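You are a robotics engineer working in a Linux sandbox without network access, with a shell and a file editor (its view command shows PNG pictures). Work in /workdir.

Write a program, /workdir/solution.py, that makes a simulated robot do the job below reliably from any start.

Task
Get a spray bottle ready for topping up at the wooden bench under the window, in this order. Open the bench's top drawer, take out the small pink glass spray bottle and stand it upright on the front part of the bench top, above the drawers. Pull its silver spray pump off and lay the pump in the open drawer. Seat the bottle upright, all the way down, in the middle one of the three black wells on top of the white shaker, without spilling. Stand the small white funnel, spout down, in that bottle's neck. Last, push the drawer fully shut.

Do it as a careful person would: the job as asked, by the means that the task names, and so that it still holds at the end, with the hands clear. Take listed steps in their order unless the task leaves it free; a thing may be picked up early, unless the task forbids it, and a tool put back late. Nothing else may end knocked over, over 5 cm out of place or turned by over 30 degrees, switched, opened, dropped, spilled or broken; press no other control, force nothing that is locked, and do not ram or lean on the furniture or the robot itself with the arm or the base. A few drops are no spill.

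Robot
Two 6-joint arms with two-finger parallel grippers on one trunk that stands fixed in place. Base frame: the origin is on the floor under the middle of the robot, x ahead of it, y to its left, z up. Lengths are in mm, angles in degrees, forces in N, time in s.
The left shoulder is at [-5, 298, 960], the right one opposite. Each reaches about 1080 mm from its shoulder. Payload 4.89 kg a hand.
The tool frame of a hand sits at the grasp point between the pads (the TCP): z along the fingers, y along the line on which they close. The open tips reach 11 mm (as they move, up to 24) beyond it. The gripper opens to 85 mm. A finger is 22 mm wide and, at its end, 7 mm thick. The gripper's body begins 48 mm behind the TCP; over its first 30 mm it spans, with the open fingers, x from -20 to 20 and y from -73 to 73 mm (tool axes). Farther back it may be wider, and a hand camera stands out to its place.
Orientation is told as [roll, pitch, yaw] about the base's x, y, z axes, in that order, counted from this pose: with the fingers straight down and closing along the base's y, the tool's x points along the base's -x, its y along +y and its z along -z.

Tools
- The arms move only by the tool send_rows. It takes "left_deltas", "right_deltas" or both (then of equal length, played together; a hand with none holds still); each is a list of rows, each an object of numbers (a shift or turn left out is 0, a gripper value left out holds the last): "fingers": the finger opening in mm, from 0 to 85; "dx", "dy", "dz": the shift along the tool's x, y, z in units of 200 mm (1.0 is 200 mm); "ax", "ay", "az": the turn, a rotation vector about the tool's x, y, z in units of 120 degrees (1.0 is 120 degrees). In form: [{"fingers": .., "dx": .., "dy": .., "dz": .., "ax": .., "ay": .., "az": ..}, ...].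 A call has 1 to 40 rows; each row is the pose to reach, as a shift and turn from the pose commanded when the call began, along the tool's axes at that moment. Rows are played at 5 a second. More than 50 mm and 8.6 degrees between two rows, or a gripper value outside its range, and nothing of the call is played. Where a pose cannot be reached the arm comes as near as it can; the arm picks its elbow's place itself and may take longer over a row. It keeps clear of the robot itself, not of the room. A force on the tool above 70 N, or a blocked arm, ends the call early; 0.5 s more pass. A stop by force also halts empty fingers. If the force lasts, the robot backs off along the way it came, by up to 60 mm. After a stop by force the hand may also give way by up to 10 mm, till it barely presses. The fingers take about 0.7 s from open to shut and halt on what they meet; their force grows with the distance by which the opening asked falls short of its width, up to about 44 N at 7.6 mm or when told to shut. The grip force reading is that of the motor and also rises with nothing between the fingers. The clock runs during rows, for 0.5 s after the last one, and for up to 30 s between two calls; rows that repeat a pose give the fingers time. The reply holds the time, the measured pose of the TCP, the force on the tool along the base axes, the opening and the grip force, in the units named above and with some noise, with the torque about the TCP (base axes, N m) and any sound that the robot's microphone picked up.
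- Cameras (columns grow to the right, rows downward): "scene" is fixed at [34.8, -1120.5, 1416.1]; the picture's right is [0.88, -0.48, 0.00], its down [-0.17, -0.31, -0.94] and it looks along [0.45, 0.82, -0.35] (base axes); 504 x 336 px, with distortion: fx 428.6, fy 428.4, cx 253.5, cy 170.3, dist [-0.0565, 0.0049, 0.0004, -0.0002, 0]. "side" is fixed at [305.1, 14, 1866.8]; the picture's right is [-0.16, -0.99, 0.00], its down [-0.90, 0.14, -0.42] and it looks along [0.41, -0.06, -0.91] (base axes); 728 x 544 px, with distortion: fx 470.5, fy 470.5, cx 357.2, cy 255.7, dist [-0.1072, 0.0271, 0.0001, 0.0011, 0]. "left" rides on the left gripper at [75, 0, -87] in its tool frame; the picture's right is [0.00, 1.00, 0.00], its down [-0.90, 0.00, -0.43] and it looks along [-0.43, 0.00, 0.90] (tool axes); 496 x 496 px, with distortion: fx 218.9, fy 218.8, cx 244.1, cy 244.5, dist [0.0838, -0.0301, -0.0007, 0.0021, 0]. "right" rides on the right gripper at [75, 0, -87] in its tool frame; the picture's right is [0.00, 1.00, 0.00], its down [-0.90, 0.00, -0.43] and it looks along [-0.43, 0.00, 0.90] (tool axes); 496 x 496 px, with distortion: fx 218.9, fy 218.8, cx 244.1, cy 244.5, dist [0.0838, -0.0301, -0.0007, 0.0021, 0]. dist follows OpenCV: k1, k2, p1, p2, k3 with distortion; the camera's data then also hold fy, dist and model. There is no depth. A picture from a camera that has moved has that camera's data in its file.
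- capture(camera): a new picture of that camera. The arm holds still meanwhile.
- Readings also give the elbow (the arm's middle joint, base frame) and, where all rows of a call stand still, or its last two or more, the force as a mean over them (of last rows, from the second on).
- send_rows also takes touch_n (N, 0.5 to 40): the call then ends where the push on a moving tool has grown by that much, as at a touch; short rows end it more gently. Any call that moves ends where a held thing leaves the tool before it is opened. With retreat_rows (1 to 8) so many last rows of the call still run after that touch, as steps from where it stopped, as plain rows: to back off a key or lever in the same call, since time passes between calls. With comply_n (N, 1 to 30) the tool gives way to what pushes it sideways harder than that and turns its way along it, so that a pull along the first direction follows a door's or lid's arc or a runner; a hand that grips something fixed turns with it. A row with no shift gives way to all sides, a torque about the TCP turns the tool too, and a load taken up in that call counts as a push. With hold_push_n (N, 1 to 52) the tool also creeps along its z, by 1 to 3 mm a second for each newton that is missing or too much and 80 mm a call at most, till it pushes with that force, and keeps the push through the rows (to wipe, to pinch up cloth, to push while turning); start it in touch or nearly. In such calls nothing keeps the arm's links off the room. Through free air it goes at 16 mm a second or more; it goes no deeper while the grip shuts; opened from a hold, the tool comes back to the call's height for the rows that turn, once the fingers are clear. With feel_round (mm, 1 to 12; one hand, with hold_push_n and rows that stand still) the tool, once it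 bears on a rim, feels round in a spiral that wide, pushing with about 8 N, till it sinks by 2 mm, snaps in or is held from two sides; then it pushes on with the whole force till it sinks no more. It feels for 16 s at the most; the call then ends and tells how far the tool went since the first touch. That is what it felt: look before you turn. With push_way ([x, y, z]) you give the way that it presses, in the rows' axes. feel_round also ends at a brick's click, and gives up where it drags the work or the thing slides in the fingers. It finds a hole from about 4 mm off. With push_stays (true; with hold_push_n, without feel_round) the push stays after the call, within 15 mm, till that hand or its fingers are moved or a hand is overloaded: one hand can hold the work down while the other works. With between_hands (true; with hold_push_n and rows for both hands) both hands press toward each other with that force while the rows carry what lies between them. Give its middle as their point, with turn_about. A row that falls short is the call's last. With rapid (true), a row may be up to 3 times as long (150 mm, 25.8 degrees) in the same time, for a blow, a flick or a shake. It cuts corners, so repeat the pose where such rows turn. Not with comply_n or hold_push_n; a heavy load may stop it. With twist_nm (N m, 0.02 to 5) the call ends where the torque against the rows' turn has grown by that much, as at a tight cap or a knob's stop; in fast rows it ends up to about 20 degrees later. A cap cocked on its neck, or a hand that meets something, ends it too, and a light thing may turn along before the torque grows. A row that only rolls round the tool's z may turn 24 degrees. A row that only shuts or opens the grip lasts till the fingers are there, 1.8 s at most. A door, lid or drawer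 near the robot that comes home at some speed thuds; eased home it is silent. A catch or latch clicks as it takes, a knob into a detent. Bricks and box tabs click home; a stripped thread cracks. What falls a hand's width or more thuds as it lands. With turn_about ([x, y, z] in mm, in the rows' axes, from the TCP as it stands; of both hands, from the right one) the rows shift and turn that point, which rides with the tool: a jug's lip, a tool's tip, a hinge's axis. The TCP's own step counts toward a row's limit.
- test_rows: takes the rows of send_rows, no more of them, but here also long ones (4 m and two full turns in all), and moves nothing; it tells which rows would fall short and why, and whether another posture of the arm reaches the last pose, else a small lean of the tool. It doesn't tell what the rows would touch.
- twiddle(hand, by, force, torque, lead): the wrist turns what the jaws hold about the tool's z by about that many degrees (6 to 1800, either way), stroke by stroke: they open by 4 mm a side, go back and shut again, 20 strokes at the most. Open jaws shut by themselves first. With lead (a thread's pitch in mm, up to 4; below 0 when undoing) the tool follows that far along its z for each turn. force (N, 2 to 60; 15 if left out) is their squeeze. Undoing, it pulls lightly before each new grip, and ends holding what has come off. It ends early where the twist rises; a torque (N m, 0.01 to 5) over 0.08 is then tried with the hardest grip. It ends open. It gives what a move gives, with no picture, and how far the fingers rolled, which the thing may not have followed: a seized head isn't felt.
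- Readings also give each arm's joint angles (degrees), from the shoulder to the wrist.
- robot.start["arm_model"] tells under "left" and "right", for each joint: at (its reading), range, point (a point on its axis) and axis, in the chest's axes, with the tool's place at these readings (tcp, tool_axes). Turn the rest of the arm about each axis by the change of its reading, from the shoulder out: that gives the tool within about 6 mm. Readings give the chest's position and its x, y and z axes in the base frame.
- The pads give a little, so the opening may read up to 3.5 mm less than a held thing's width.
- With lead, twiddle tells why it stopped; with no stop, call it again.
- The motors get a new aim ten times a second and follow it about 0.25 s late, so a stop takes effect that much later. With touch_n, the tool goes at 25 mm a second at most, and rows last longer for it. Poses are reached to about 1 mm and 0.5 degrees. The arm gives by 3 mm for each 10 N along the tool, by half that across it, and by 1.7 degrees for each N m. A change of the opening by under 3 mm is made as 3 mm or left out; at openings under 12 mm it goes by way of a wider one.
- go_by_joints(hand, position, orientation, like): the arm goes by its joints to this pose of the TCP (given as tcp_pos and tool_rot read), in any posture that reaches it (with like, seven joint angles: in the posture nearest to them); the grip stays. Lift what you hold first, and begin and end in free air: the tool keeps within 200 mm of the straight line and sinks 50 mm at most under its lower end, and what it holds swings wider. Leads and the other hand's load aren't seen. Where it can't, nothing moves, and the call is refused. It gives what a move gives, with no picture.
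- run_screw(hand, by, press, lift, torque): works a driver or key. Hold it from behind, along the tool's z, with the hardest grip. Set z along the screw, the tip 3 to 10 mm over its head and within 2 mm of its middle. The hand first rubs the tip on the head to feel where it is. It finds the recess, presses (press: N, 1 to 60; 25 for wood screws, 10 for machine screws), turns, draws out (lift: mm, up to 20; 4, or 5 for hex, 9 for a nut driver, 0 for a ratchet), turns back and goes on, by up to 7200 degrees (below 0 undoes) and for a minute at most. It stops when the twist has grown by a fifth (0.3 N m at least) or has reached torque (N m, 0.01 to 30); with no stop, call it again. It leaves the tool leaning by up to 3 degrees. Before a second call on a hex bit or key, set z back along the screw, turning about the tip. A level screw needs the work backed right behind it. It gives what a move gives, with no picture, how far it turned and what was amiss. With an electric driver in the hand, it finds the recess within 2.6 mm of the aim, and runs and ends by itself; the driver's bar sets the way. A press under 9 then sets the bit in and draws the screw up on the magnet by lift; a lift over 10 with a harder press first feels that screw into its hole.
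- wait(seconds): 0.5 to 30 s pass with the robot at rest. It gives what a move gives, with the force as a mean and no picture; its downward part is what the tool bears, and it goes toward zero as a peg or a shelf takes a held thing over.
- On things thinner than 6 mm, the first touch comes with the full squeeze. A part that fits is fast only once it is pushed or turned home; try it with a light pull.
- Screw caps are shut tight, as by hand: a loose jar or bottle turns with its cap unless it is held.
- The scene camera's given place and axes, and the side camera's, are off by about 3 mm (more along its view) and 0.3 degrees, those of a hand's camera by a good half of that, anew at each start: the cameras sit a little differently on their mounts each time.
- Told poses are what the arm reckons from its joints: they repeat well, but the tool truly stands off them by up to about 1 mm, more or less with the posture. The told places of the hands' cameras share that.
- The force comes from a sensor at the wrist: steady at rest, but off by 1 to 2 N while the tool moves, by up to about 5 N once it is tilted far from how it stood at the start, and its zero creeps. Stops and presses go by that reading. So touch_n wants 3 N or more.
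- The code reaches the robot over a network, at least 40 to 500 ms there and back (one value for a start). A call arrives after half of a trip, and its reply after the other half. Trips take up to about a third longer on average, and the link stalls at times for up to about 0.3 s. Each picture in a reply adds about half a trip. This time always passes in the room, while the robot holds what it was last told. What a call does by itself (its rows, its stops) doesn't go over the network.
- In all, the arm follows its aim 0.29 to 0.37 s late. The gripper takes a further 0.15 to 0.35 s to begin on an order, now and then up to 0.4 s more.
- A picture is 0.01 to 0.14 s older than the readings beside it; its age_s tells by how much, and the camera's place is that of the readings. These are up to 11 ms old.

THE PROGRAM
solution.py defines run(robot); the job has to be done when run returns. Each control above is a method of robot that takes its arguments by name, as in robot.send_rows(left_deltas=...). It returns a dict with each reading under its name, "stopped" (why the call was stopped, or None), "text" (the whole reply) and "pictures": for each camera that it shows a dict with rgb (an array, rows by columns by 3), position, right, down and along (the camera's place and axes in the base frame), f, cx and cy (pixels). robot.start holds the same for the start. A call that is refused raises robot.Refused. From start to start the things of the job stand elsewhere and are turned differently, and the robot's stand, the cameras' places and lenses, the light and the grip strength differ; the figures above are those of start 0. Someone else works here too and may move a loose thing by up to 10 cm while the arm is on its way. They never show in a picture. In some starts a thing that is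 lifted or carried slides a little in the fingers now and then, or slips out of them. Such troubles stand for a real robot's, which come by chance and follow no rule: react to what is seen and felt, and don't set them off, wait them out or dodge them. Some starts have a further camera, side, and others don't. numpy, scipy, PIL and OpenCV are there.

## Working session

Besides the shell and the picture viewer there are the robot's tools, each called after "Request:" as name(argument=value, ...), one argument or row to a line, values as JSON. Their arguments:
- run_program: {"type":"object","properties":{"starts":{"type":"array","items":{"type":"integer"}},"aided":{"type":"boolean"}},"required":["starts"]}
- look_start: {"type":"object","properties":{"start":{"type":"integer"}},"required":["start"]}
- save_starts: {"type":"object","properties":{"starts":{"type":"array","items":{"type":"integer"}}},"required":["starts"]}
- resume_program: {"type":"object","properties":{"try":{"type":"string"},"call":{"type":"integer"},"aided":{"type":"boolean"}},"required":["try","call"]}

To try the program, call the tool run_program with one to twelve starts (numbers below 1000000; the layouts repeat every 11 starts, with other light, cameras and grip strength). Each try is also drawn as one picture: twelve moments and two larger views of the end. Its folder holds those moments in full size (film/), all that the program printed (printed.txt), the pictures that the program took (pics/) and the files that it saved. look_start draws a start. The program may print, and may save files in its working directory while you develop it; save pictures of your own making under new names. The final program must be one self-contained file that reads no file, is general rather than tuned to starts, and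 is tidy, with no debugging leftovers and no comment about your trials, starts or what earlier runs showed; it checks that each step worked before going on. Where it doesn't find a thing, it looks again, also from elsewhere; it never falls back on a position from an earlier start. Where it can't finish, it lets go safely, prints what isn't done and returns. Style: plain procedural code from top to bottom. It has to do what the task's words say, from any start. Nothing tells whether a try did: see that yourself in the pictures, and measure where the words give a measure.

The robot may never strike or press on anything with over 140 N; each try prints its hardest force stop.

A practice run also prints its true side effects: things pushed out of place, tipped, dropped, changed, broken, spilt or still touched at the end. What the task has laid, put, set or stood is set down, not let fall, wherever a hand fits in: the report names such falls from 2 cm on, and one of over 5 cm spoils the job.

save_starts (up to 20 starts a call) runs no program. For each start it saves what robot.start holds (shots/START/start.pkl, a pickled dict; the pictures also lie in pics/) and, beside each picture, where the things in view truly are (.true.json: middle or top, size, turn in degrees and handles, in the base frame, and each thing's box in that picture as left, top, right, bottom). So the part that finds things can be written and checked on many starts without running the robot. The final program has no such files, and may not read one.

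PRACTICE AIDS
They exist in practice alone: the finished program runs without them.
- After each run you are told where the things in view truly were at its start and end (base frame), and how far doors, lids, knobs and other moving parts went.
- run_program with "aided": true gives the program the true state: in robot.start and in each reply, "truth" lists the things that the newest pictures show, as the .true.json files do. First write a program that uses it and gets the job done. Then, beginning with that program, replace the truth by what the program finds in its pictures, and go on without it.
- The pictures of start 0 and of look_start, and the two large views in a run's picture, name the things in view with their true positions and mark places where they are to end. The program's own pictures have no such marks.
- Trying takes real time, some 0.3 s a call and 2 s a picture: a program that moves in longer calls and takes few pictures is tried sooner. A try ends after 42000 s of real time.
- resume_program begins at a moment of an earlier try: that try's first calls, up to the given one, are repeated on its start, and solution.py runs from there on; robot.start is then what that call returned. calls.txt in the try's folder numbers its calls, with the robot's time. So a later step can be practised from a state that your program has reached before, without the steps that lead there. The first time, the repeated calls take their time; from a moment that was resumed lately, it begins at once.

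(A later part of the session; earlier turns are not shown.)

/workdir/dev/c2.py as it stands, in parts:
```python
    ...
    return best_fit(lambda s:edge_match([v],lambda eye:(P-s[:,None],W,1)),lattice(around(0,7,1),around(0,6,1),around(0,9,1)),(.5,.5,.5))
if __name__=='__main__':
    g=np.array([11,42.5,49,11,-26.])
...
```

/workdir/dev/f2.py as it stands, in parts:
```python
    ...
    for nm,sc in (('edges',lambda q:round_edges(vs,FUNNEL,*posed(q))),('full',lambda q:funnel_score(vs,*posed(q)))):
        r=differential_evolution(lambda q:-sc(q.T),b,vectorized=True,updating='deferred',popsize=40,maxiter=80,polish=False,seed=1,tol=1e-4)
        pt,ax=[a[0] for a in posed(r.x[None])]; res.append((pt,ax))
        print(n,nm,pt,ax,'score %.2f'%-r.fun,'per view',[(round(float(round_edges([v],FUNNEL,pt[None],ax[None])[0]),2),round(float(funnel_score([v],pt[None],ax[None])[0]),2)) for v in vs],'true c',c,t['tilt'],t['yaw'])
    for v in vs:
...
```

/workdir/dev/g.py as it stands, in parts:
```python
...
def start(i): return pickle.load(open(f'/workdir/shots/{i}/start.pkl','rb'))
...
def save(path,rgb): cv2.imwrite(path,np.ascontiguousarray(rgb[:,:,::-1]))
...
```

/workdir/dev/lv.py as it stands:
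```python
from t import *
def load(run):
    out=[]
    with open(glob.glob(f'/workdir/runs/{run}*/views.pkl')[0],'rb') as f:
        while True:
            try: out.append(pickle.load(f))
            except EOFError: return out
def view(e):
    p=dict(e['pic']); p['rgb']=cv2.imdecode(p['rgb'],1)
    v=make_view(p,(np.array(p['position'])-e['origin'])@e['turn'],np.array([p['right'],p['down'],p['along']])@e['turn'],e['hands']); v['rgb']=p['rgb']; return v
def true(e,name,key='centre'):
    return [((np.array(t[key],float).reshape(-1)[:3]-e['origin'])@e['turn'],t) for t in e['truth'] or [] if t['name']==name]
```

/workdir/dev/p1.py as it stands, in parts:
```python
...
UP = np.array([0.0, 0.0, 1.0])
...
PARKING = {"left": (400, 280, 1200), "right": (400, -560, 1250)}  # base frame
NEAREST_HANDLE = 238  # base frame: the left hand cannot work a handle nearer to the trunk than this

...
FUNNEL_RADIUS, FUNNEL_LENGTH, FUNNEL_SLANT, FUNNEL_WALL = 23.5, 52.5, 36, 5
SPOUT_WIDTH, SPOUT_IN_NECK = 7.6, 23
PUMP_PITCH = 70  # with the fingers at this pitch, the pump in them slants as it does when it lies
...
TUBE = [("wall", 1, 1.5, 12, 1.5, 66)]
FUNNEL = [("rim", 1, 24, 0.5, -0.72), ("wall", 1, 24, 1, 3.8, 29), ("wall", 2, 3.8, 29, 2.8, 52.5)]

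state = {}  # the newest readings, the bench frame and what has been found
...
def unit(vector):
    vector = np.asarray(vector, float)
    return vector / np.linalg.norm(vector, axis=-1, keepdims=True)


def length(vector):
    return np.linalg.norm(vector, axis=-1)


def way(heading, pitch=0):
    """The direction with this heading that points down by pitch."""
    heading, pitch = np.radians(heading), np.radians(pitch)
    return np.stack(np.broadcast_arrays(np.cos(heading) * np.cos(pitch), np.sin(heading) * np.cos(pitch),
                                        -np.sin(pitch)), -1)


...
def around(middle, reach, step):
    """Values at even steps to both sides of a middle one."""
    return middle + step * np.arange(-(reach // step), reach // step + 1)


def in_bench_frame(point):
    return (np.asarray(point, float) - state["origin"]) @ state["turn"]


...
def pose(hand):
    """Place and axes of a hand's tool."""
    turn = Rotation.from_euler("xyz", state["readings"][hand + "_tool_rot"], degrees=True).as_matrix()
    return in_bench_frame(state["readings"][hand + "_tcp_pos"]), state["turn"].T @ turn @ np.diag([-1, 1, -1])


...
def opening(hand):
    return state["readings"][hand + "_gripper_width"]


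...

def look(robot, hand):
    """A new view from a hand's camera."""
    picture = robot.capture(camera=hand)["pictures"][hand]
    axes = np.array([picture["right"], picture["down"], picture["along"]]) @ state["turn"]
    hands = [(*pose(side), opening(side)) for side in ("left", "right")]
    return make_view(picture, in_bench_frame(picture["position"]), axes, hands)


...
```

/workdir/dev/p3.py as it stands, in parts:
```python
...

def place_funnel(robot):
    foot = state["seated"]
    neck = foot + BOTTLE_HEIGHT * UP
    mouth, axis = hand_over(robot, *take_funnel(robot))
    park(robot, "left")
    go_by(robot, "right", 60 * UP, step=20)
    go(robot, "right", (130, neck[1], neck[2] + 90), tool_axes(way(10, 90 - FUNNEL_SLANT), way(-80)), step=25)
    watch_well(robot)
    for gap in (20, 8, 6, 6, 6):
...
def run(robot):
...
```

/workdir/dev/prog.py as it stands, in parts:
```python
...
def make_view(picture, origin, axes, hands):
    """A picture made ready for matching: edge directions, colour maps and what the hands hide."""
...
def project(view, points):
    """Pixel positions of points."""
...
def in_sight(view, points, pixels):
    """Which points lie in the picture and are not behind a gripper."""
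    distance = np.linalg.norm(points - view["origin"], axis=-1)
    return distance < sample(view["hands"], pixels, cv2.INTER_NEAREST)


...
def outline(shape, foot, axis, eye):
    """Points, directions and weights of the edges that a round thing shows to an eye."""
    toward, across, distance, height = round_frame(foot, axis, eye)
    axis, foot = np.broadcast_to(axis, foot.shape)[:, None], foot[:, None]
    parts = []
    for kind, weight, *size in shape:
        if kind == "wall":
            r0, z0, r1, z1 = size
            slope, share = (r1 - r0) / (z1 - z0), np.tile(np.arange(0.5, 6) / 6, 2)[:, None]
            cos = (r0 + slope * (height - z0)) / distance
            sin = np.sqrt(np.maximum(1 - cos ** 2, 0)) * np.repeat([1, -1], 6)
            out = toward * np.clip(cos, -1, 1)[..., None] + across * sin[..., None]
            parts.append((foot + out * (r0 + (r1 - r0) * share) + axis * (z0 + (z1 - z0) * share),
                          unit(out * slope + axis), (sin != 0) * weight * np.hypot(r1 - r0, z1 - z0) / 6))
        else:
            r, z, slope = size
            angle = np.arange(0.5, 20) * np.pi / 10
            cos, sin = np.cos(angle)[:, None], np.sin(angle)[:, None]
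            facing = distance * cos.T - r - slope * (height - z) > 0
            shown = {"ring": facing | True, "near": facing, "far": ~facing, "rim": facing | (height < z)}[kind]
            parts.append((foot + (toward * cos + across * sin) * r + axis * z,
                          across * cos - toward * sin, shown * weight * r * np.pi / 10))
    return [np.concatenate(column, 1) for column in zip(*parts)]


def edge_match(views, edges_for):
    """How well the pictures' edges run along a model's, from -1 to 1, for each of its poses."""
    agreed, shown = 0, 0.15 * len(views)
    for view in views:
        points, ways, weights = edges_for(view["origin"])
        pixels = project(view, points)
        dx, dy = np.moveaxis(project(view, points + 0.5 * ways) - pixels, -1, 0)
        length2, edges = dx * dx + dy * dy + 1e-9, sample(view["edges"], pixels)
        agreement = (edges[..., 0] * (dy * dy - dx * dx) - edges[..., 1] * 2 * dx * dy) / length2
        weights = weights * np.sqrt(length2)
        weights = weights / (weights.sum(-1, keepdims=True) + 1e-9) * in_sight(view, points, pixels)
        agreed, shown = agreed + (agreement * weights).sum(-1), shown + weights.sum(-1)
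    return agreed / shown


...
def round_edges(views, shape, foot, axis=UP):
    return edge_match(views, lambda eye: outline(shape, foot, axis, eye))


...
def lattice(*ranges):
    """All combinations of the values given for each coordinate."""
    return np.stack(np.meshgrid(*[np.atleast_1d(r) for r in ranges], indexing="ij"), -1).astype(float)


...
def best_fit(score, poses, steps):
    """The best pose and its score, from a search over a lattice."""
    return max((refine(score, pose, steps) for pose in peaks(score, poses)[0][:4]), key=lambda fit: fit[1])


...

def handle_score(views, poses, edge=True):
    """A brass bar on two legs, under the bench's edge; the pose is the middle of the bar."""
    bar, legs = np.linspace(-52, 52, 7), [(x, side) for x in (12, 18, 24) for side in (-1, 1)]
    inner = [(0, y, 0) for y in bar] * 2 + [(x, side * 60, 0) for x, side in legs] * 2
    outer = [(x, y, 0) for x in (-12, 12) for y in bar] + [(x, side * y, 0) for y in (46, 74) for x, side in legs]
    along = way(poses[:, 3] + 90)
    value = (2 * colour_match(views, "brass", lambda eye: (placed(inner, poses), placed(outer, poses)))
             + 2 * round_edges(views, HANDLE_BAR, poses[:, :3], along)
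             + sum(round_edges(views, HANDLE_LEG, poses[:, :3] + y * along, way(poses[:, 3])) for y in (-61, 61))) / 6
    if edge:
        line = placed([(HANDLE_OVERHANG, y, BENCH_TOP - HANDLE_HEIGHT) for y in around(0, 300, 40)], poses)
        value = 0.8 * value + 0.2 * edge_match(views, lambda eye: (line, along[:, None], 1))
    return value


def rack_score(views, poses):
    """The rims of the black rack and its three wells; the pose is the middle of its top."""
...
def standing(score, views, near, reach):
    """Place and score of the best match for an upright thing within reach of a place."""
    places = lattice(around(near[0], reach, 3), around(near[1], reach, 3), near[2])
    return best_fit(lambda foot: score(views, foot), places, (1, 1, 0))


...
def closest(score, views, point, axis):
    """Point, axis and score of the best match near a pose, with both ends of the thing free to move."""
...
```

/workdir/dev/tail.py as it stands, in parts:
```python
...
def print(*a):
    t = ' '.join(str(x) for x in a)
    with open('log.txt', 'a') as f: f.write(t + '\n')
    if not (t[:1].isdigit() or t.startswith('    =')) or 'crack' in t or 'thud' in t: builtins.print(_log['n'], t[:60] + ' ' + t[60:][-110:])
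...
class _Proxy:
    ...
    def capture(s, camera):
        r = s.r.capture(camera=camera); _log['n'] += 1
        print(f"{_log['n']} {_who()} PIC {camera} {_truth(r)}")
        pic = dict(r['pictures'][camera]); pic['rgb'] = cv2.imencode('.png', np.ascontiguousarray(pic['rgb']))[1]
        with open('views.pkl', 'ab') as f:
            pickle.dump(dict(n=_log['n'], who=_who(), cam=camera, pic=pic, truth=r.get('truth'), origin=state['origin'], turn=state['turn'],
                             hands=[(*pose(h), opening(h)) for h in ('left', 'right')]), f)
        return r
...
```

View /workdir/dev/m.png

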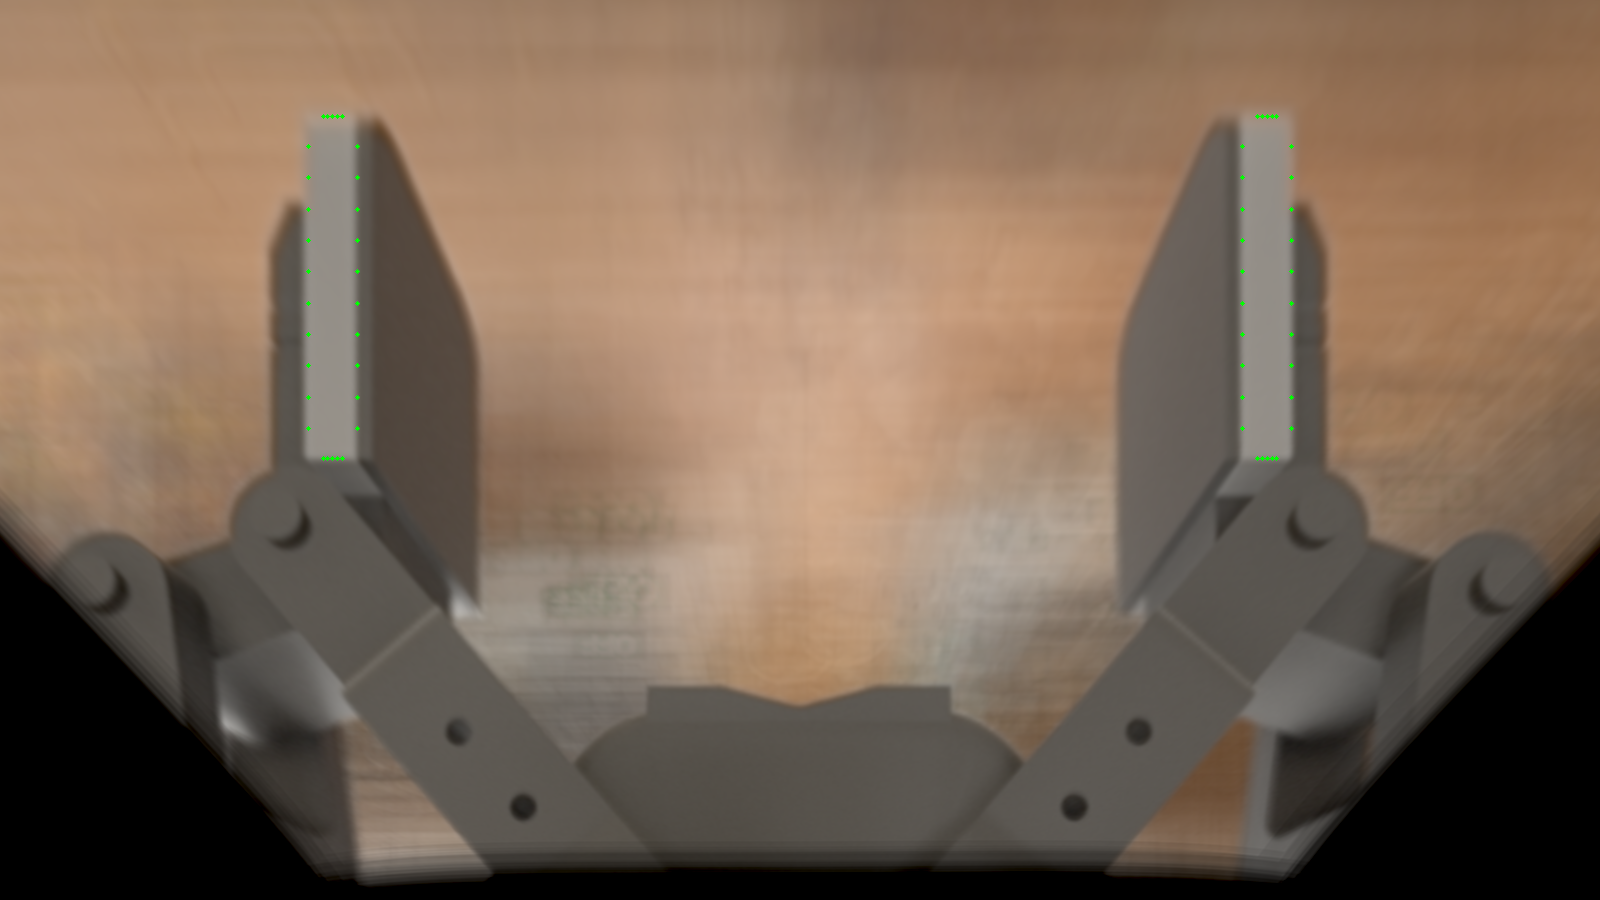

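```bash
cd /workdir/dev && python - <<'EOF'
import re
s=open('p1.py').read()
s=s.replace('''SPOUT_WIDTH, SPOUT_IN_NECK''','''SPOUT_WIDTH, SPOUT_IN_NECK''')
s=s.replace('''NEAREST_HANDLE = 238''','''PAD_SIDE = (11, 44.25, 49.25, -26, 8.3)  # the light side of an open finger's pad: x, from y, to y, from z, to z
NEAREST_HANDLE = 238''')
s=s.replace('''def look(robot, hand):
    """A new view from a hand's camera."""
    picture = robot.capture(camera=hand)["pictures"][hand]
    axes = np.array([picture["right"], picture["down"], picture["along"]]) @ state["turn"]
    hands = [(*pose(side), opening(side)) for side in ("left", "right")]
    return make_view(picture, in_bench_frame(picture["position"]), axes, hands)
''','''def look(robot, hand, hiding=("left", "right")):
    """A new view from a hand's camera."""
    picture = robot.capture(camera=hand)["pictures"][hand]
    origin = in_bench_frame(picture["position"]) + pose(hand)[1] @ state["mounts"][hand]
    axes = np.array([picture["right"], picture["down"], picture["along"]]) @ state["turn"]
    return make_view(picture, origin, axes, [(*pose(side), opening(side)) for side in hiding])
''')
open('p1.py','w').write(s)
s=open('p2.py').read()
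s=s.replace('''def handle_score(''','''def pads_score(view, place, axes, shifts):
    """The pads of a hand's open fingers, for each of these shifts of its own camera."""
    x, y0, y1, z0, z1 = PAD_SIDE
    sides = [(x, y, z) for y in (-y1, -y0, y0, y1) for z in np.linspace(z0 + 3, z1 - 3, 10)]
    ends = [(x, side * y, z) for side in (-1, 1) for y in np.linspace(y0 + 1.5, y1 - 1.5, 5) for z in (z0, z1)]
    ways = np.array([axes[:, 2]] * len(sides) + [axes[:, 1]] * len(ends))
    return edge_match([view], lambda eye: (place + (sides + ends - shifts[:, None]) @ axes.T, ways, 1))


def handle_score(''')
open('p2.py','w').write(s)
s=open('lv.py').read()
s=s.replace('''def view(e):''','''_M={}
def mount(start,h):
    if (start,h) not in _M:
        S=pickle.load(open(f'../shots/{start}/start.pkl','rb')); p=S['pictures'][h]
        turn=Rotation.from_euler('xyz',S[h+'_tool_rot'],degrees=True).as_matrix()@np.diag([-1,1,-1])
        v=make_view(p,np.array(p['position']),np.array([p['right'],p['down'],p['along']]),[])
        _M[start,h]=best_fit(lambda s:pads_score(v,np.array(S[h+'_tcp_pos']),turn,s),lattice(around(0,7,1),around(0,5,1),around(0,9,1)),(.5,.5,.5))[0]
    return _M[start,h]
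def view(e,cal=True):''')
s=s.replace("v['rgb']=p['rgb']; return v","""v['rgb']=p['rgb']
    if cal and e['cam']!='scene': v['origin']=v['origin']+e['hands'][e['cam']=='right'][1]@(e['mounts'][e['cam']] if 'mounts' in e else mount(e['start'],e['cam']))
    return v""")
s=s.replace("try: out.append(pickle.load(f))","try: out.append(dict(pickle.load(f),start=int(run.split('start')[1].split('_')[0])))")
open('lv.py','w').write(s)
s=open('tail.py').read()
s=s.replace("origin=state['origin'],","mounts=state['mounts'], origin=state['origin'],")
open('tail.py','w').write(s)
EOF
cat p1.py p2.py p3.py > prog.py
cat > c4.py <<'EOF'
from lv import *
for s in (0,1,2,3,4,6):
    E=load(f'019_start{s}'); print('==',s,mount(s,'left'),mount(s,'right'))
    out={False:[],True:[]}
    for e in E:
        if e['who'].startswith('find_well'): 
            c=true(e,'shaker middle well','top')[0][0]
            for cal in out: v=view(e,cal); out[cal].append('W'+str(np.round(best_fit(lambda p:rack_score([v],p),lattice(around(c[0],10,2),around(c[1],10,2),1020,0),(1,1,0,1))[0][:2]-c[:2],1)))
        if e['who'].startswith(('take_from_side','hover<bottle_at_front<seat')):
            c=min([a[0] for a in true(e,'spray flacon')],key=lambda c:length(c[:2]-(50,60)))
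            sc=open_bottle_score if 'seat' in e['who'] else closed_bottle_score
            for cal in out: v=view(e,cal); out[cal].append(e['who'][0]+str(np.round(standing(sc,[v],np.r_[c[:2],900],9)[0][:2]-c[:2],1)))
        if e['who'].startswith('take_funnel'):
            c,t=true(e,'funnel')[0]; c=c-4.5*way(t['yaw'])
            for cal in out: v=view(e,cal); out[cal].append('F'+str(np.round(standing(funnel_score,[v],np.r_[c[:2],900],9)[0][:2]-c[:2],1)))
    for cal in out: print(cal,' '.join(out[cal]))
EOF
python c4.py
```

```text
== 0 [-1.38  0.    2.38] [-1.44 -1.94 -2.31]
False t[4.6 5.2] W[-3.2 -0.2] W[-1.9  2. ] h[-1.1  0.6] t[9. 3.] F[-0.9 -0.4] F[-0.8 -0.6]
True t[-1.1 -1.1] W[ 0.6 -2. ] W[ 0.8 -0.9] h[ 1.6 -1.1] t[ 3.1 -0.2] F[-0.1 -0.6] F[-0.8 -1.1]
== 1 [0.5  0.56 1.19] [ 1.69  1.38 -1.88]
False t[6.1 2.9] W[-2.  -1.8] W[ 0.1 -0.6] h[ 1.1 -1.5] t[11.4  0. ] F[ 2.1 -4.2] F[ 3.8 -0.6]
True t[5.4 4. ] W[-2.8 -0.5] W[-1.1  1.4] h[ 0.2 -0.1] t[6.2 0.5] F[ 1.1 -3.6] F[ 2.8 -0.1]
== 2 [-1.56 -0.25  0.44] [-2.56  0.81 -1.31]
False t[8.6 5.8] W[-6.2 -3.1] W[-4.5 -0.8] h[-3.8 -1. ] t[6.9 1. ]
True t[1. 1.] W[-1.9 -1.6] W[0. 1.] h[-0.1 -0.1] t[9.6 1.9]
== 3 [ 1.25  0.   -2.25] [ 1.94 -1.38 -1.5 ]
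False t[4.5 4.6] W[-1.9  0.6] W[0.1 1.8] h[1. 2.] t[12.5  4.1] F[ 1.1 -1.6] F[0.1 0.6]
True t[5.9 4.2] W[-3.2 -0.8] W[-1.8  1.1] h[-0.4  0.6] t[7.1 2. ] F[ 0.2 -0.5] F[-0.2  0.6]
== 4 [-2.38 -0.38  1.06] [ 2.56  0.31 -2.  ]
False t[ 0.8 -0.1] W[ 0.2 -2.2] W[1.5 0.6] h[ 1.5 -0.1] t[5.9 1.2] F[ 2.8 -0.5] F[-2.  -0.4]
True t[0.6 0.5] W[-1.6 -1.6] W[-1.   0.8] h[-0.2  0.2] t[10.6  2.9] F[ 1.1 -1.4] F[ 0.4 -0.8]
== 6 [-0.5   0.12  3.69] [ 3.94  1.12 -2.94]
False t[5.5 1.2] W[ 0.8 -3.8] W[ 2.6 -0.5] h[ 2.4 -1.9] t[9.8 0. ] F[ 2.1 -3.4] F[ 1.9 -0.5]
True t[6.2 3.4] W[-2.5 -2.4] W[-1.2  0.4] h[-0.8 -0.9] t[ 4.  -0.5] F[ 1.2 -0.9] F[ 1.5 -0.4]
```

```bash
cd /workdir/dev && cat > f3.py <<'EOF'
from lv import *
from scipy.optimize import differential_evolution
D=[]
for s in (0,1,3,4,6):
    E=load(f'019_start{s}')
    for a,b in zip(E,E[1:]):
        if a['who'].startswith('place_funnel') and a['cam']=='left' and b['n']==a['n']+1 and b['hands'][1][2]<8:
            c,t=true(a,'funnel')[0]; D.append(dict(s=s,n=a['n'],vs=[view(a),view(b)],c=c,t=t,hand=b['hands'][1],bottle=[x[0] for x in true(a,'spray flacon') if x[0][2]>1000][0]))
def posed(q): return q[:,:3], unit(np.c_[q[:,3:5],-np.ones(len(q))])
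def glob_fit(d,shape):
    m=d['c']+26*UP-4.5*way(d['t']['yaw']); b=[(m[0]-8,m[0]+8),(m[1]-8,m[1]+8),(m[2]-5,m[2]+5),(-.35,.35),(-.35,.35)]
    r=differential_evolution(lambda q:-round_edges(d['vs'],shape,*posed(q.T)),b,vectorized=True,updating='deferred',popsize=30,maxiter=70,polish=False,seed=1,tol=1e-4)
    return [a[0] for a in posed(r.x[None])]+[-r.fun]
def report(d,pt,ax,v):
    place,axes,_=d['hand']; mid=pt+26*ax; tab=unit(way(d['t']['yaw'])-ax*(ax@way(d['t']['yaw'])))
    print(d['s'],d['n'],'score %.2f'%v,'c err',mid+4.5*tab-d['c'],'tilt %.0f/%d'%(np.degrees(np.arccos(ax[2])),d['t']['tilt']),'in tool: mouth',(pt-place)@axes,'tip',(pt+52.5*ax-place)@axes)
def shape_of(g): return [("rim",1,g[0],g[1],-0.72),("wall",1,g[2],2,g[3],29),("wall",2,g[4],30,g[5],52.5),("ring",2,g[5],g[6],0)]
if __name__=='__main__':
    for d in D: d['fit']=glob_fit(d,FUNNEL); report(d,*d['fit'])
    pickle.dump([d['fit'] for d in D],open('ff.pkl','wb'))
EOF
python f3.py
```

```text
0 144 score 0.61 c err [-0.33  2.43  0.35] tilt 176/175 in tool: mouth [ -2.23 -19.1   26.58] tip [-3.95  8.88 70.97]
0 147 score 0.55 c err [-0.93  4.97  0.64] tilt 175/173 in tool: mouth [ -4.52 -19.86  25.65] tip [-6.21  9.29 69.28]
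0 150 score 0.57 c err [-0.14  2.17  0.76] tilt 176/175 in tool: mouth [ -1.26 -19.33  26.34] tip [-3.67  8.26 70.95]
0 153 score 0.55 c err [0.31 3.15 0.79] tilt 177/177 in tool: mouth [ -3.11 -20.38  26.15] tip [-3.54  7.62 70.56]
0 158 score 0.52 c err [0.39 2.25 1.95] tilt 176/177 in tool: mouth [ -2.43 -20.22  25.  ] tip [-1.85  7.02 69.88]
1 144 score 0.65 c err [ 0.25 -1.18  0.56] tilt 178/179 in tool: mouth [  2.71 -20.02  29.61] tip [ 1.09 10.43 72.35]
1 147 score 0.62 c err [-0.12  0.91  1.4 ] tilt 171/171 in tool: mouth [  0.15 -19.34  28.77] tip [ 0.39 10.29 72.11]
1 150 score 0.66 c err [ 0.53 -0.3   1.88] tilt 178/179 in tool: mouth [  0.25 -19.78  28.55] tip [ 1.31  9.29 72.25]
1 153 score 0.65 c err [-0.54  0.06  2.4 ] tilt 169/170 in tool: mouth [  0.75 -19.68  27.98] tip [ 1.59  9.38 71.69]
1 156 score 0.67 c err [-0.12 -0.2   1.2 ] tilt 178/178 in tool: mouth [  0.25 -19.65  28.52] tip [ 1.39  9.19 72.37]
1 160 score 0.44 c err [-0.43 -0.66  2.03] tilt 176/175 in tool: mouth [  0.73 -20.63  26.33] tip [ 1.04  6.89 71.04]
3 144 score 0.55 c err [-0.06 -0.8   0.66] tilt 177/174 in tool: mouth [  0.12 -20.82  27.61] tip [-0.06  7.96 71.51]
3 147 score 0.55 c err [-3.51  5.03  3.  ] tilt 171/174 in tool: mouth [ -0.21 -23.04  25.91] tip [-11.57  10.41  64.74]
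3 150 score 0.55 c err [ 1.34 -0.21  1.27] tilt 171/169 in tool: mouth [  0.43 -21.65  27.16] tip [-0.25  6.92 71.2 ]
3 153 score 0.56 c err [ 0.31 -0.08  1.13] tilt 176/174 in tool: mouth [  0.11 -20.92  27.02] tip [-0.54  7.31 71.29]
3 156 score 0.62 c err [-1.22  1.76  0.04] tilt 169/167 in tool: mouth [ -1.22 -20.19  26.53] tip [-4.15  8.63 70.31]
4 144 score 0.59 c err [-0.91  1.52 -0.55] tilt 175/174 in tool: mouth [ -0.73 -19.62  28.66] tip [-3.12  7.39 73.61]
4 147 score 0.60 c err [-2.16  4.9   0.15] tilt 174/172 in tool: mouth [ -4.02 -19.98  28.37] tip [-5.83  7.91 72.81]
4 152 score 0.60 c err [ 0.07  3.57 -0.1 ] tilt 162/162 in tool: mouth [ -3.3  -21.47  23.67] tip [-1.77 -5.49 73.66]
6 144 score 0.61 c err [ 1.44 -0.73  0.44] tilt 177/176 in tool: mouth [  3.35 -20.53  29.38] tip [ 1.46  8.33 73.19]
6 147 score 0.59 c err [ 0.62  0.48 -0.52] tilt 167/168 in tool: mouth [  0.21 -19.56  29.08] tip [ 2.11  8.12 73.65]
6 150 score 0.63 c err [ 2.27 -0.89 -1.12] tilt 178/178 in tool: mouth [  2.75 -20.44  30.18] tip [ 2.21  7.75 74.47]
6 153 score 0.57 c err [ 0.57  0.45 -0.15] tilt 166/167 in tool: mouth [  0.33 -19.62  28.68] tip [ 1.98  8.34 73.09]
6 156 score 0.60 c err [ 1.43 -0.78 -0.49] tilt 177/178 in tool: mouth [  2.49 -20.86  29.69] tip [ 1.8   7.17 74.07]
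```

```bash
cd /workdir/dev && cat > f4.py <<'EOF'
from f3 import *
F=pickle.load(open('ff.pkl','rb'))
ims=[]
for d,f in zip(D,F):
    if (d['s'],d['n']) in ((0,147),(0,153),(1,156),(3,147),(4,147),(6,150)):
        v=d['vs'][1]; pt,ax,_=f
        p=project(v,d['c'][None])[0]; x0,y0=int(p[0])-55,int(p[1])-42; s=7
        im=cv2.resize(v['rgb'][y0:y0+90,x0:x0+90],None,fx=s,fy=s,interpolation=cv2.INTER_CUBIC)
        P,W,w=outline(FUNNEL,pt[None],ax[None],v['origin']); px=project(v,P); vis=in_sight(v,P,px)
        for p,ww,vv in zip(px[0],w[0],vis[0]):
            if ww>0: cv2.circle(im,(int((p[0]-x0+.5)*s),int((p[1]-y0+.5)*s)),3 if vv else 1,(0,200,0),-1)
        ims.append(im)
save('m.png',np.vstack([np.hstack(ims[i:i+3]) for i in range(0,6,3)]))
EOF
python f4.py
```

```text
(no output)
```

View /workdir/dev/m.png

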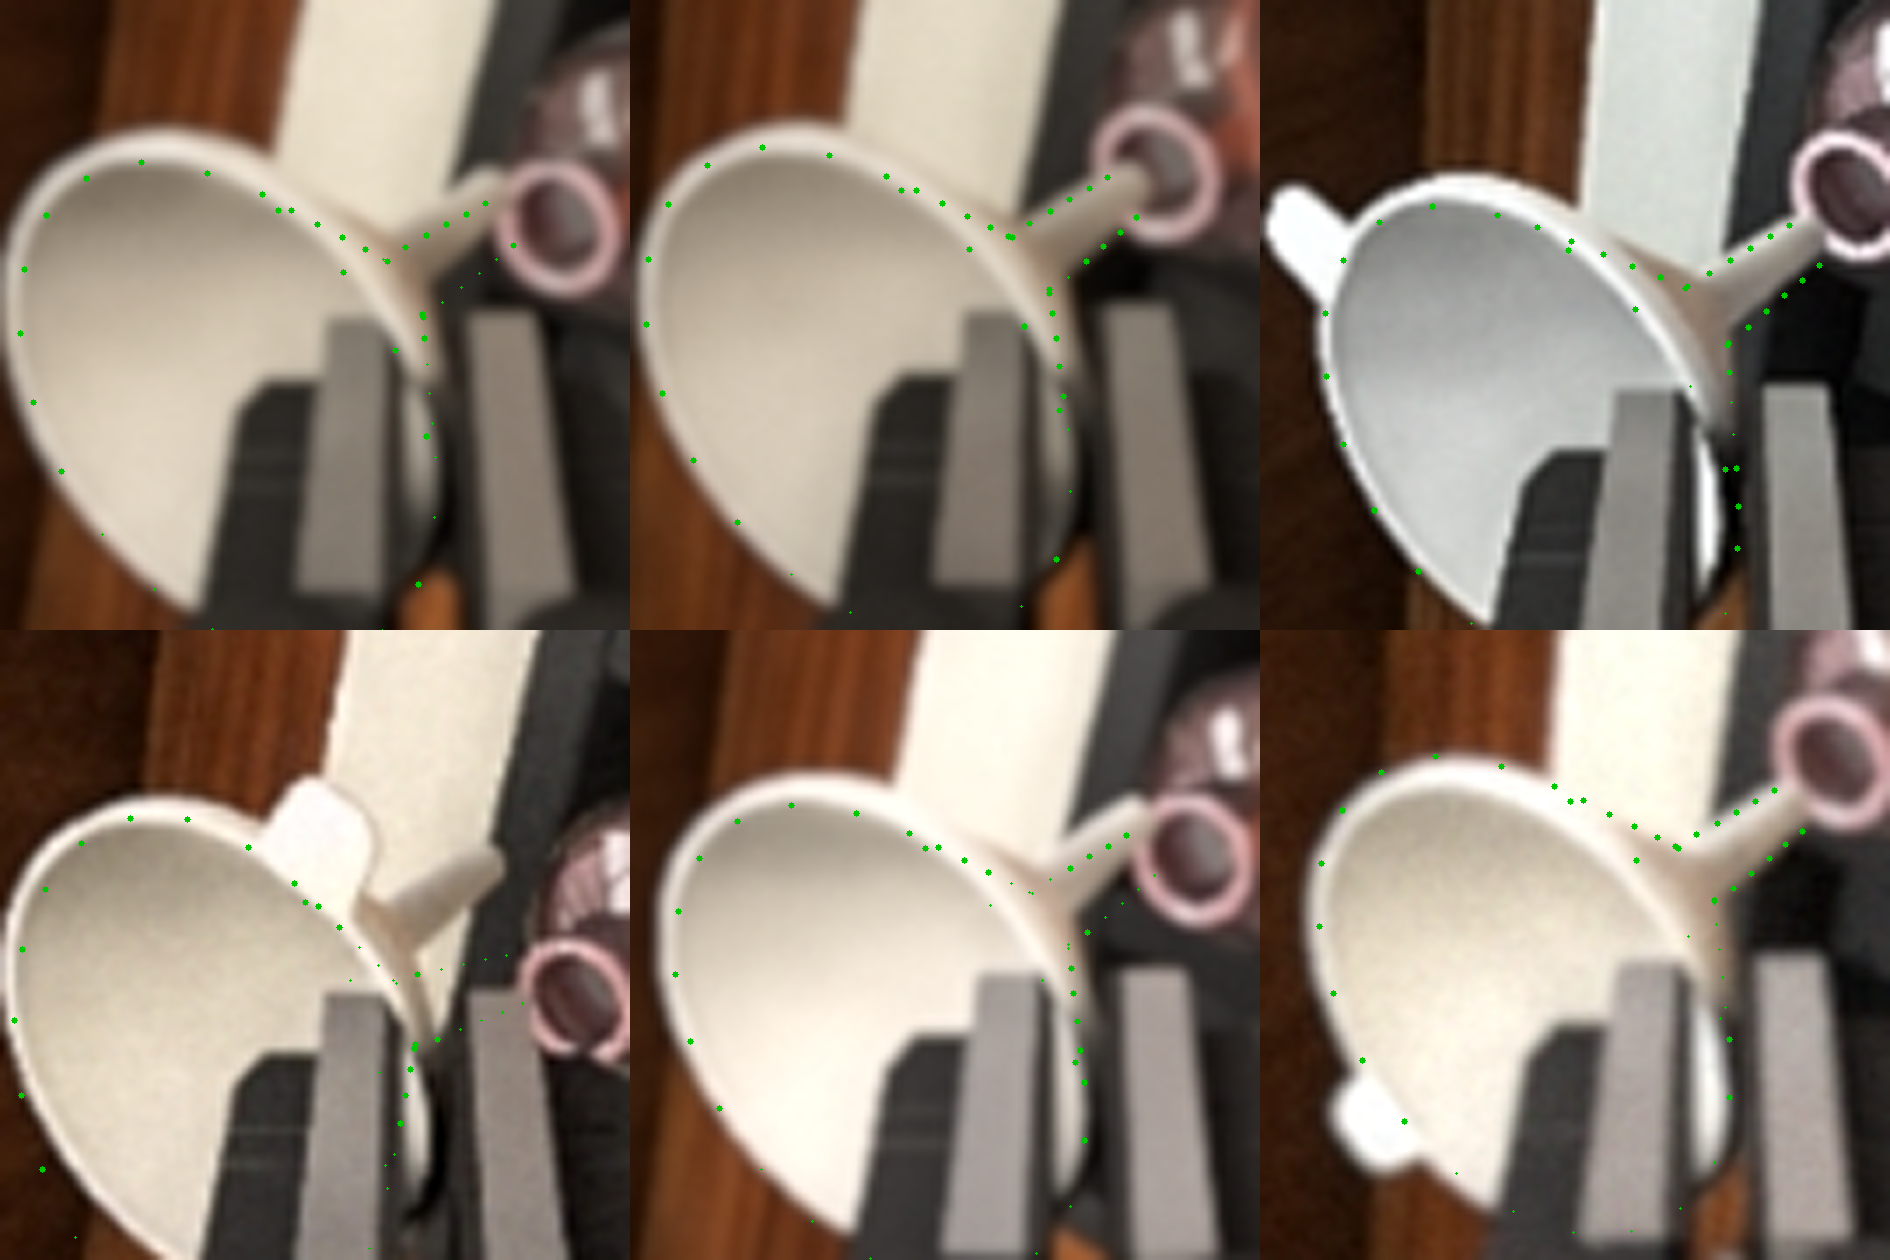

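```bash
cd /workdir/dev && python - <<'EOF'
s=open('p2.py').read()
s=s.replace('''shown = {"ring": facing | True, "near": facing, "far": ~facing, "rim": facing | (height < z)}[kind]''','''shown = {"ring": facing | True, "near": facing, "far": ~facing, "inner": (facing | True) & (height < z),
                     "outer": ~facing & (height < z)}[kind]''')
open('p2.py','w').write(s)
s=open('p1.py').read()
s=s.replace('''FUNNEL = [("rim", 1, 24, 0.5, -0.72), ("wall", 1, 24, 1, 3.8, 29), ("wall", 2, 3.8, 29, 2.8, 52.5)]''','''FUNNEL = [("near", 1, 24, 1, -0.72), ("outer", 1, 24, 0, -0.72), ("inner", 0.5, 22.3, 0, 0),
          ("wall", 1, 24, 1, 3.8, 29), ("wall", 2, 3.8, 29, 2.8, 52.5), ("far", 2, 2.8, 52.5, 0)]''')
open('p1.py','w').write(s)
EOF
cat p1.py p2.py p3.py > prog.py
cat > f5.py <<'EOF'
from f3 import *
import prog,sys
def shape_of(g): return [("near",1,g[0],g[1],-0.72),("outer",1,g[0],0,-.72),("inner",.5,g[2],0,0),("wall",1,g[3],2,g[4],28),("wall",2,g[5],31,g[6],52.5),("far",2,g[6],g[7],0)]
if sys.argv[1]=='nomask':
    for d in D:
        for v in d['vs']: v['hands']=v['hands']*0+1e4
else:
    import inspect
    exec(inspect.getsource(prog.edge_match).replace('shown + weights.sum(-1)','shown + 1'),prog.__dict__)
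g=np.array([24,1,22.3,23.3,4.5,3.7,2.8,52.5])
for it in range(3):
    for d in D: d['fit']=glob_fit(d,shape_of(g)) if it!=1 else closest(lambda vs,p,a:round_edges(vs,shape_of(g),p,a),d['vs'],*d['fit'][:2])
    if it==2: break
    def sc(gg): return np.mean([round_edges(d['vs'],shape_of(gg),d['fit'][0][None],d['fit'][1][None])[0] for d in D])
    for k in range(len(g)):
        c=g[k]+np.arange(-1.5,1.6,.25); g[k]=c[np.argmax([sc(np.r_[g[:k],x,g[k+1:]]) for x in c])]
    print(g,sc(g))
for d in D: report(d,*d['fit'])
pickle.dump(([d['fit'] for d in D],shape_of(g)),open(f'ff_{sys.argv[1]}.pkl','wb'))
EOF
(python f5.py nomask > o1.txt &  python f5.py mask > o2.txt; wait); cat o1.txt o2.txt | sed 's/in tool: //; s/  */ /g'
```

```text
[24. 1. 23.8 24.8 5.25 3.95 1.3 54. ] 0.5100448341780907
[24. 1. 24.05 25.05 5.5 3.95 1.3 55.25] 0.5258708836862308
0 144 score 0.58 c err [-1.83 3.17 2.19] tilt 173/175 mouth [ -1.32 -19.34 25.03] tip [-6.92 9.52 68.52]
0 147 score 0.51 c err [0.9 3.77 0.07] tilt 175/173 mouth [ -2.18 -19.85 26.79] tip [-5.72 7.66 71.37]
0 150 score 0.53 c err [-0.34 2.75 0.84] tilt 177/175 mouth [ -1.31 -19.38 26.35] tip [-4.83 8.39 70.76]
0 153 score 0.49 c err [0.32 2.97 0.23] tilt 180/177 mouth [ -1.62 -19.69 26.68] tip [-4.79 7.79 71.3 ]
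0 158 score 0.50 c err [-0.06 2.19 1.81] tilt 175/177 mouth [ -2.56 -19.99 25.03] tip [-1.79 7.71 69.62]
1 144 score 0.61 c err [ 0.11 -1.35 1.67] tilt 175/179 mouth [ 4.26 -20.75 28.69] tip [-0.19 9.97 71.03]
1 147 score 0.51 c err [0.27 0.39 1.22] tilt 171/171 mouth [ 0.65 -19.94 29.42] tip [ 0.98 10.67 72.08]
1 150 score 0.59 c err [ 0.95 -0.24 1.66] tilt 179/179 mouth [ 0.63 -20.27 29.07] tip [ 0.95 9.27 72.48]
1 153 score 0.54 c err [-0.57 -0.35 1.88] tilt 170/170 mouth [ 1.37 -19.63 28.53] tip [ 1.56 10.09 71.81]
1 156 score 0.58 c err [-0.01 -0.38 1.18] tilt 179/178 mouth [ 0.78 -19.97 28.66] tip [ 1.23 9.32 72.23]
1 160 score 0.42 c err [ 1.5 -2.03 1.97] tilt 174/175 mouth [ 1.54 -20.88 26.97] tip [ 3.67 4.71 72.76]
3 144 score 0.54 c err [-1.01 -1.21 0.95] tilt 173/174 mouth [ 2.98 -20.42 26.64] tip [-2.43 8.4 70.19]
3 147 score 0.50 c err [ 1.01 0.03 -0.98] tilt 172/174 mouth [ 1.48 -18.84 28.06] tip [-2.6 5.91 74.18]
3 150 score 0.55 c err [ 0.86 -0.86 0.05] tilt 166/169 mouth [ 3.3 -20.76 27.67] tip [-1.66 7.93 71.35]
3 153 score 0.52 c err [ 0.97 0.23 -0.9 ] tilt 171/174 mouth [ 1.63 -18.67 27.72] tip [-2.56 5.89 73.93]
3 156 score 0.50 c err [-0.86 1.02 -0.26] tilt 168/167 mouth [ -0.84 -19.93 26.98] tip [-3.13 8.62 70.98]
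4 144 score 0.57 c err [-2.44 2.63 0.92] tilt 171/174 mouth [ 0.14 -19.14 27.22] tip [-6.81 7.72 71.79]
4 147 score 0.50 c err [-0.41 4.09 -0.31] tilt 175/172 mouth [ -1.95 -20.09 29.45] tip [-5.87 6.19 74.73]
4 152 score 0.54 c err [0.61 2.47 0.11] tilt 162/162 mouth [ -2.47 -22.03 23.85] tip [-0.19 -5.58 73.65]
6 144 score 0.54 c err [ 1.46 -0.55 0.65] tilt 176/176 mouth [ 3.21 -20.64 29.21] tip [ 1.25 8.13 73.08]
6 147 score 0.51 c err [ 1.46 0.25 -0.43] tilt 169/168 mouth [ 2. -21.78 30.48] tip [ 1.15 8.91 73.06]
6 150 score 0.56 c err [ 1.35 -0.09 -0.43] tilt 176/178 mouth [ 2.72 -20.49 29.52] tip [ 0.26 8.4 73.29]
6 153 score 0.50 c err [ 1.8 0.42 -0.67] tilt 168/167 mouth [ 1.42 -21.8 30.7 ] tip [ 1.22 9.03 73.19]
6 156 score 0.54 c err [ 0.64 0.01 -0.11] tilt 176/178 mouth [ 2.19 -20.61 29.19] tip [ 0.21 7.66 73.38]
[24. 1. 23.8 23.3 5.25 3.7 1.8 54. ] 0.45683069679063965
[24. 1. 23.8 23.3 5.5 3.95 1.55 55. ] 0.46975978047393546
0 144 score 0.49 c err [-0.36 2.58 1.91] tilt 175/175 mouth [ -0.82 -21.37 26.81] tip [-5.73 9.78 68.78]
0 147 score 0.44 c err [-0.18 4.02 0.67] tilt 175/173 mouth [ -3.53 -20.58 26.29] tip [-5.07 9.2 69.49]
0 150 score 0.45 c err [0.3 2.15 0.67] tilt 176/175 mouth [ -1.2 -19.83 26.79] tip [-3.55 8.15 71.15]
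0 153 score 0.46 c err [-0.4 3.92 0.57] tilt 176/177 mouth [ -3.51 -20.7 26.77] tip [-4.97 9.24 69.86]
0 158 score 0.46 c err [0.23 2.89 1.49] tilt 176/177 mouth [ -2.73 -20.63 25.89] tip [-2.94 8.06 69.86]
1 144 score 0.51 c err [-0.26 -0.85 0.84] tilt 178/179 mouth [ 2.32 -19.65 29.04] tip [ 0.65 10.47 72.01]
1 147 score 0.49 c err [-0.48 0.5 1.69] tilt 171/171 mouth [ 0.54 -19.01 28.26] tip [ 0.76 10.38 71.77]
1 150 score 0.51 c err [-0.21 -0.03 1.62] tilt 177/179 mouth [ 0.42 -18.68 28.13] tip [ 0.35 9.61 72.36]
1 153 score 0.52 c err [-0.65 0.34 1.87] tilt 170/170 mouth [ 0.8 -19.58 28.38] tip [ 0.75 9.86 71.86]
1 156 score 0.52 c err [-0.35 -0.08 1.26] tilt 178/178 mouth [ 0.5 -19.6 28.34] tip [ 0.8 9.36 72.13]
1 160 score 0.40 c err [-0.36 -0.47 1.45] tilt 176/175 mouth [ 0.41 -20.27 26.83] tip [ 1.04 7.08 71.64]
3 144 score 0.46 c err [-1.37 -0.85 0.96] tilt 173/174 mouth [ 2.61 -20.1 26.39] tip [-2.9 8.53 70.05]
3 147 score 0.45 c err [-0.46 0.12 0.49] tilt 175/174 mouth [ -0.3 -20.37 27.48] tip [-1.25 8.42 71.37]
3 150 score 0.48 c err [0.05 0.17 1.76] tilt 169/169 mouth [ 0.43 -21. 26.09] tip [-1.58 7.61 70.06]
3 153 score 0.46 c err [-0.1 0.04 1.02] tilt 176/174 mouth [ 0.09 -20.55 26.84] tip [-0.9 7.66 71.11]
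3 156 score 0.50 c err [-0.36 0.82 -0.44] tilt 168/167 mouth [ -0.83 -20.36 27.65] tip [-2.69 8.7 71.33]
4 144 score 0.48 c err [-2.33 2.54 0.93] tilt 172/174 mouth [ -0.03 -19.85 27.57] tip [-6.41 8.27 71.45]
4 147 score 0.47 c err [-0.02 2.63 -0.7 ] tilt 174/172 mouth [ -0.97 -19.81 29.86] tip [-3.96 6.27 75.33]
4 152 score 0.45 c err [-0.17 3.03 0.34] tilt 162/162 mouth [ -2.8 -21.24 23.12] tip [-1.15 -5.56 73.2 ]
6 144 score 0.48 c err [ 0.25 -0.1 3.19] tilt 173/176 mouth [ 4.39 -20.62 26.61] tip [-1.36 7.22 70.75]
6 147 score 0.50 c err [ 2.05 -1.18 -1.08] tilt 168/168 mouth [ 2.77 -20.51 30.81] tip [ 3.05 8.24 74.74]
6 150 score 0.48 c err [ 1.27 -0.34 -0.71] tilt 177/178 mouth [ 2.6 -19.95 29.47] tip [ 0.86 8.36 73.65]
6 153 score 0.46 c err [0. 1.06 0.35] tilt 167/167 mouth [ 0.44 -19.07 27.74] tip [ 0.7 7.98 72.73]
6 156 score 0.47 c err [ 0.2 0.03 -0.22] tilt 177/178 mouth [ 1.97 -20.29 29.08] tip [ 0.25 8.16 73.17]
```

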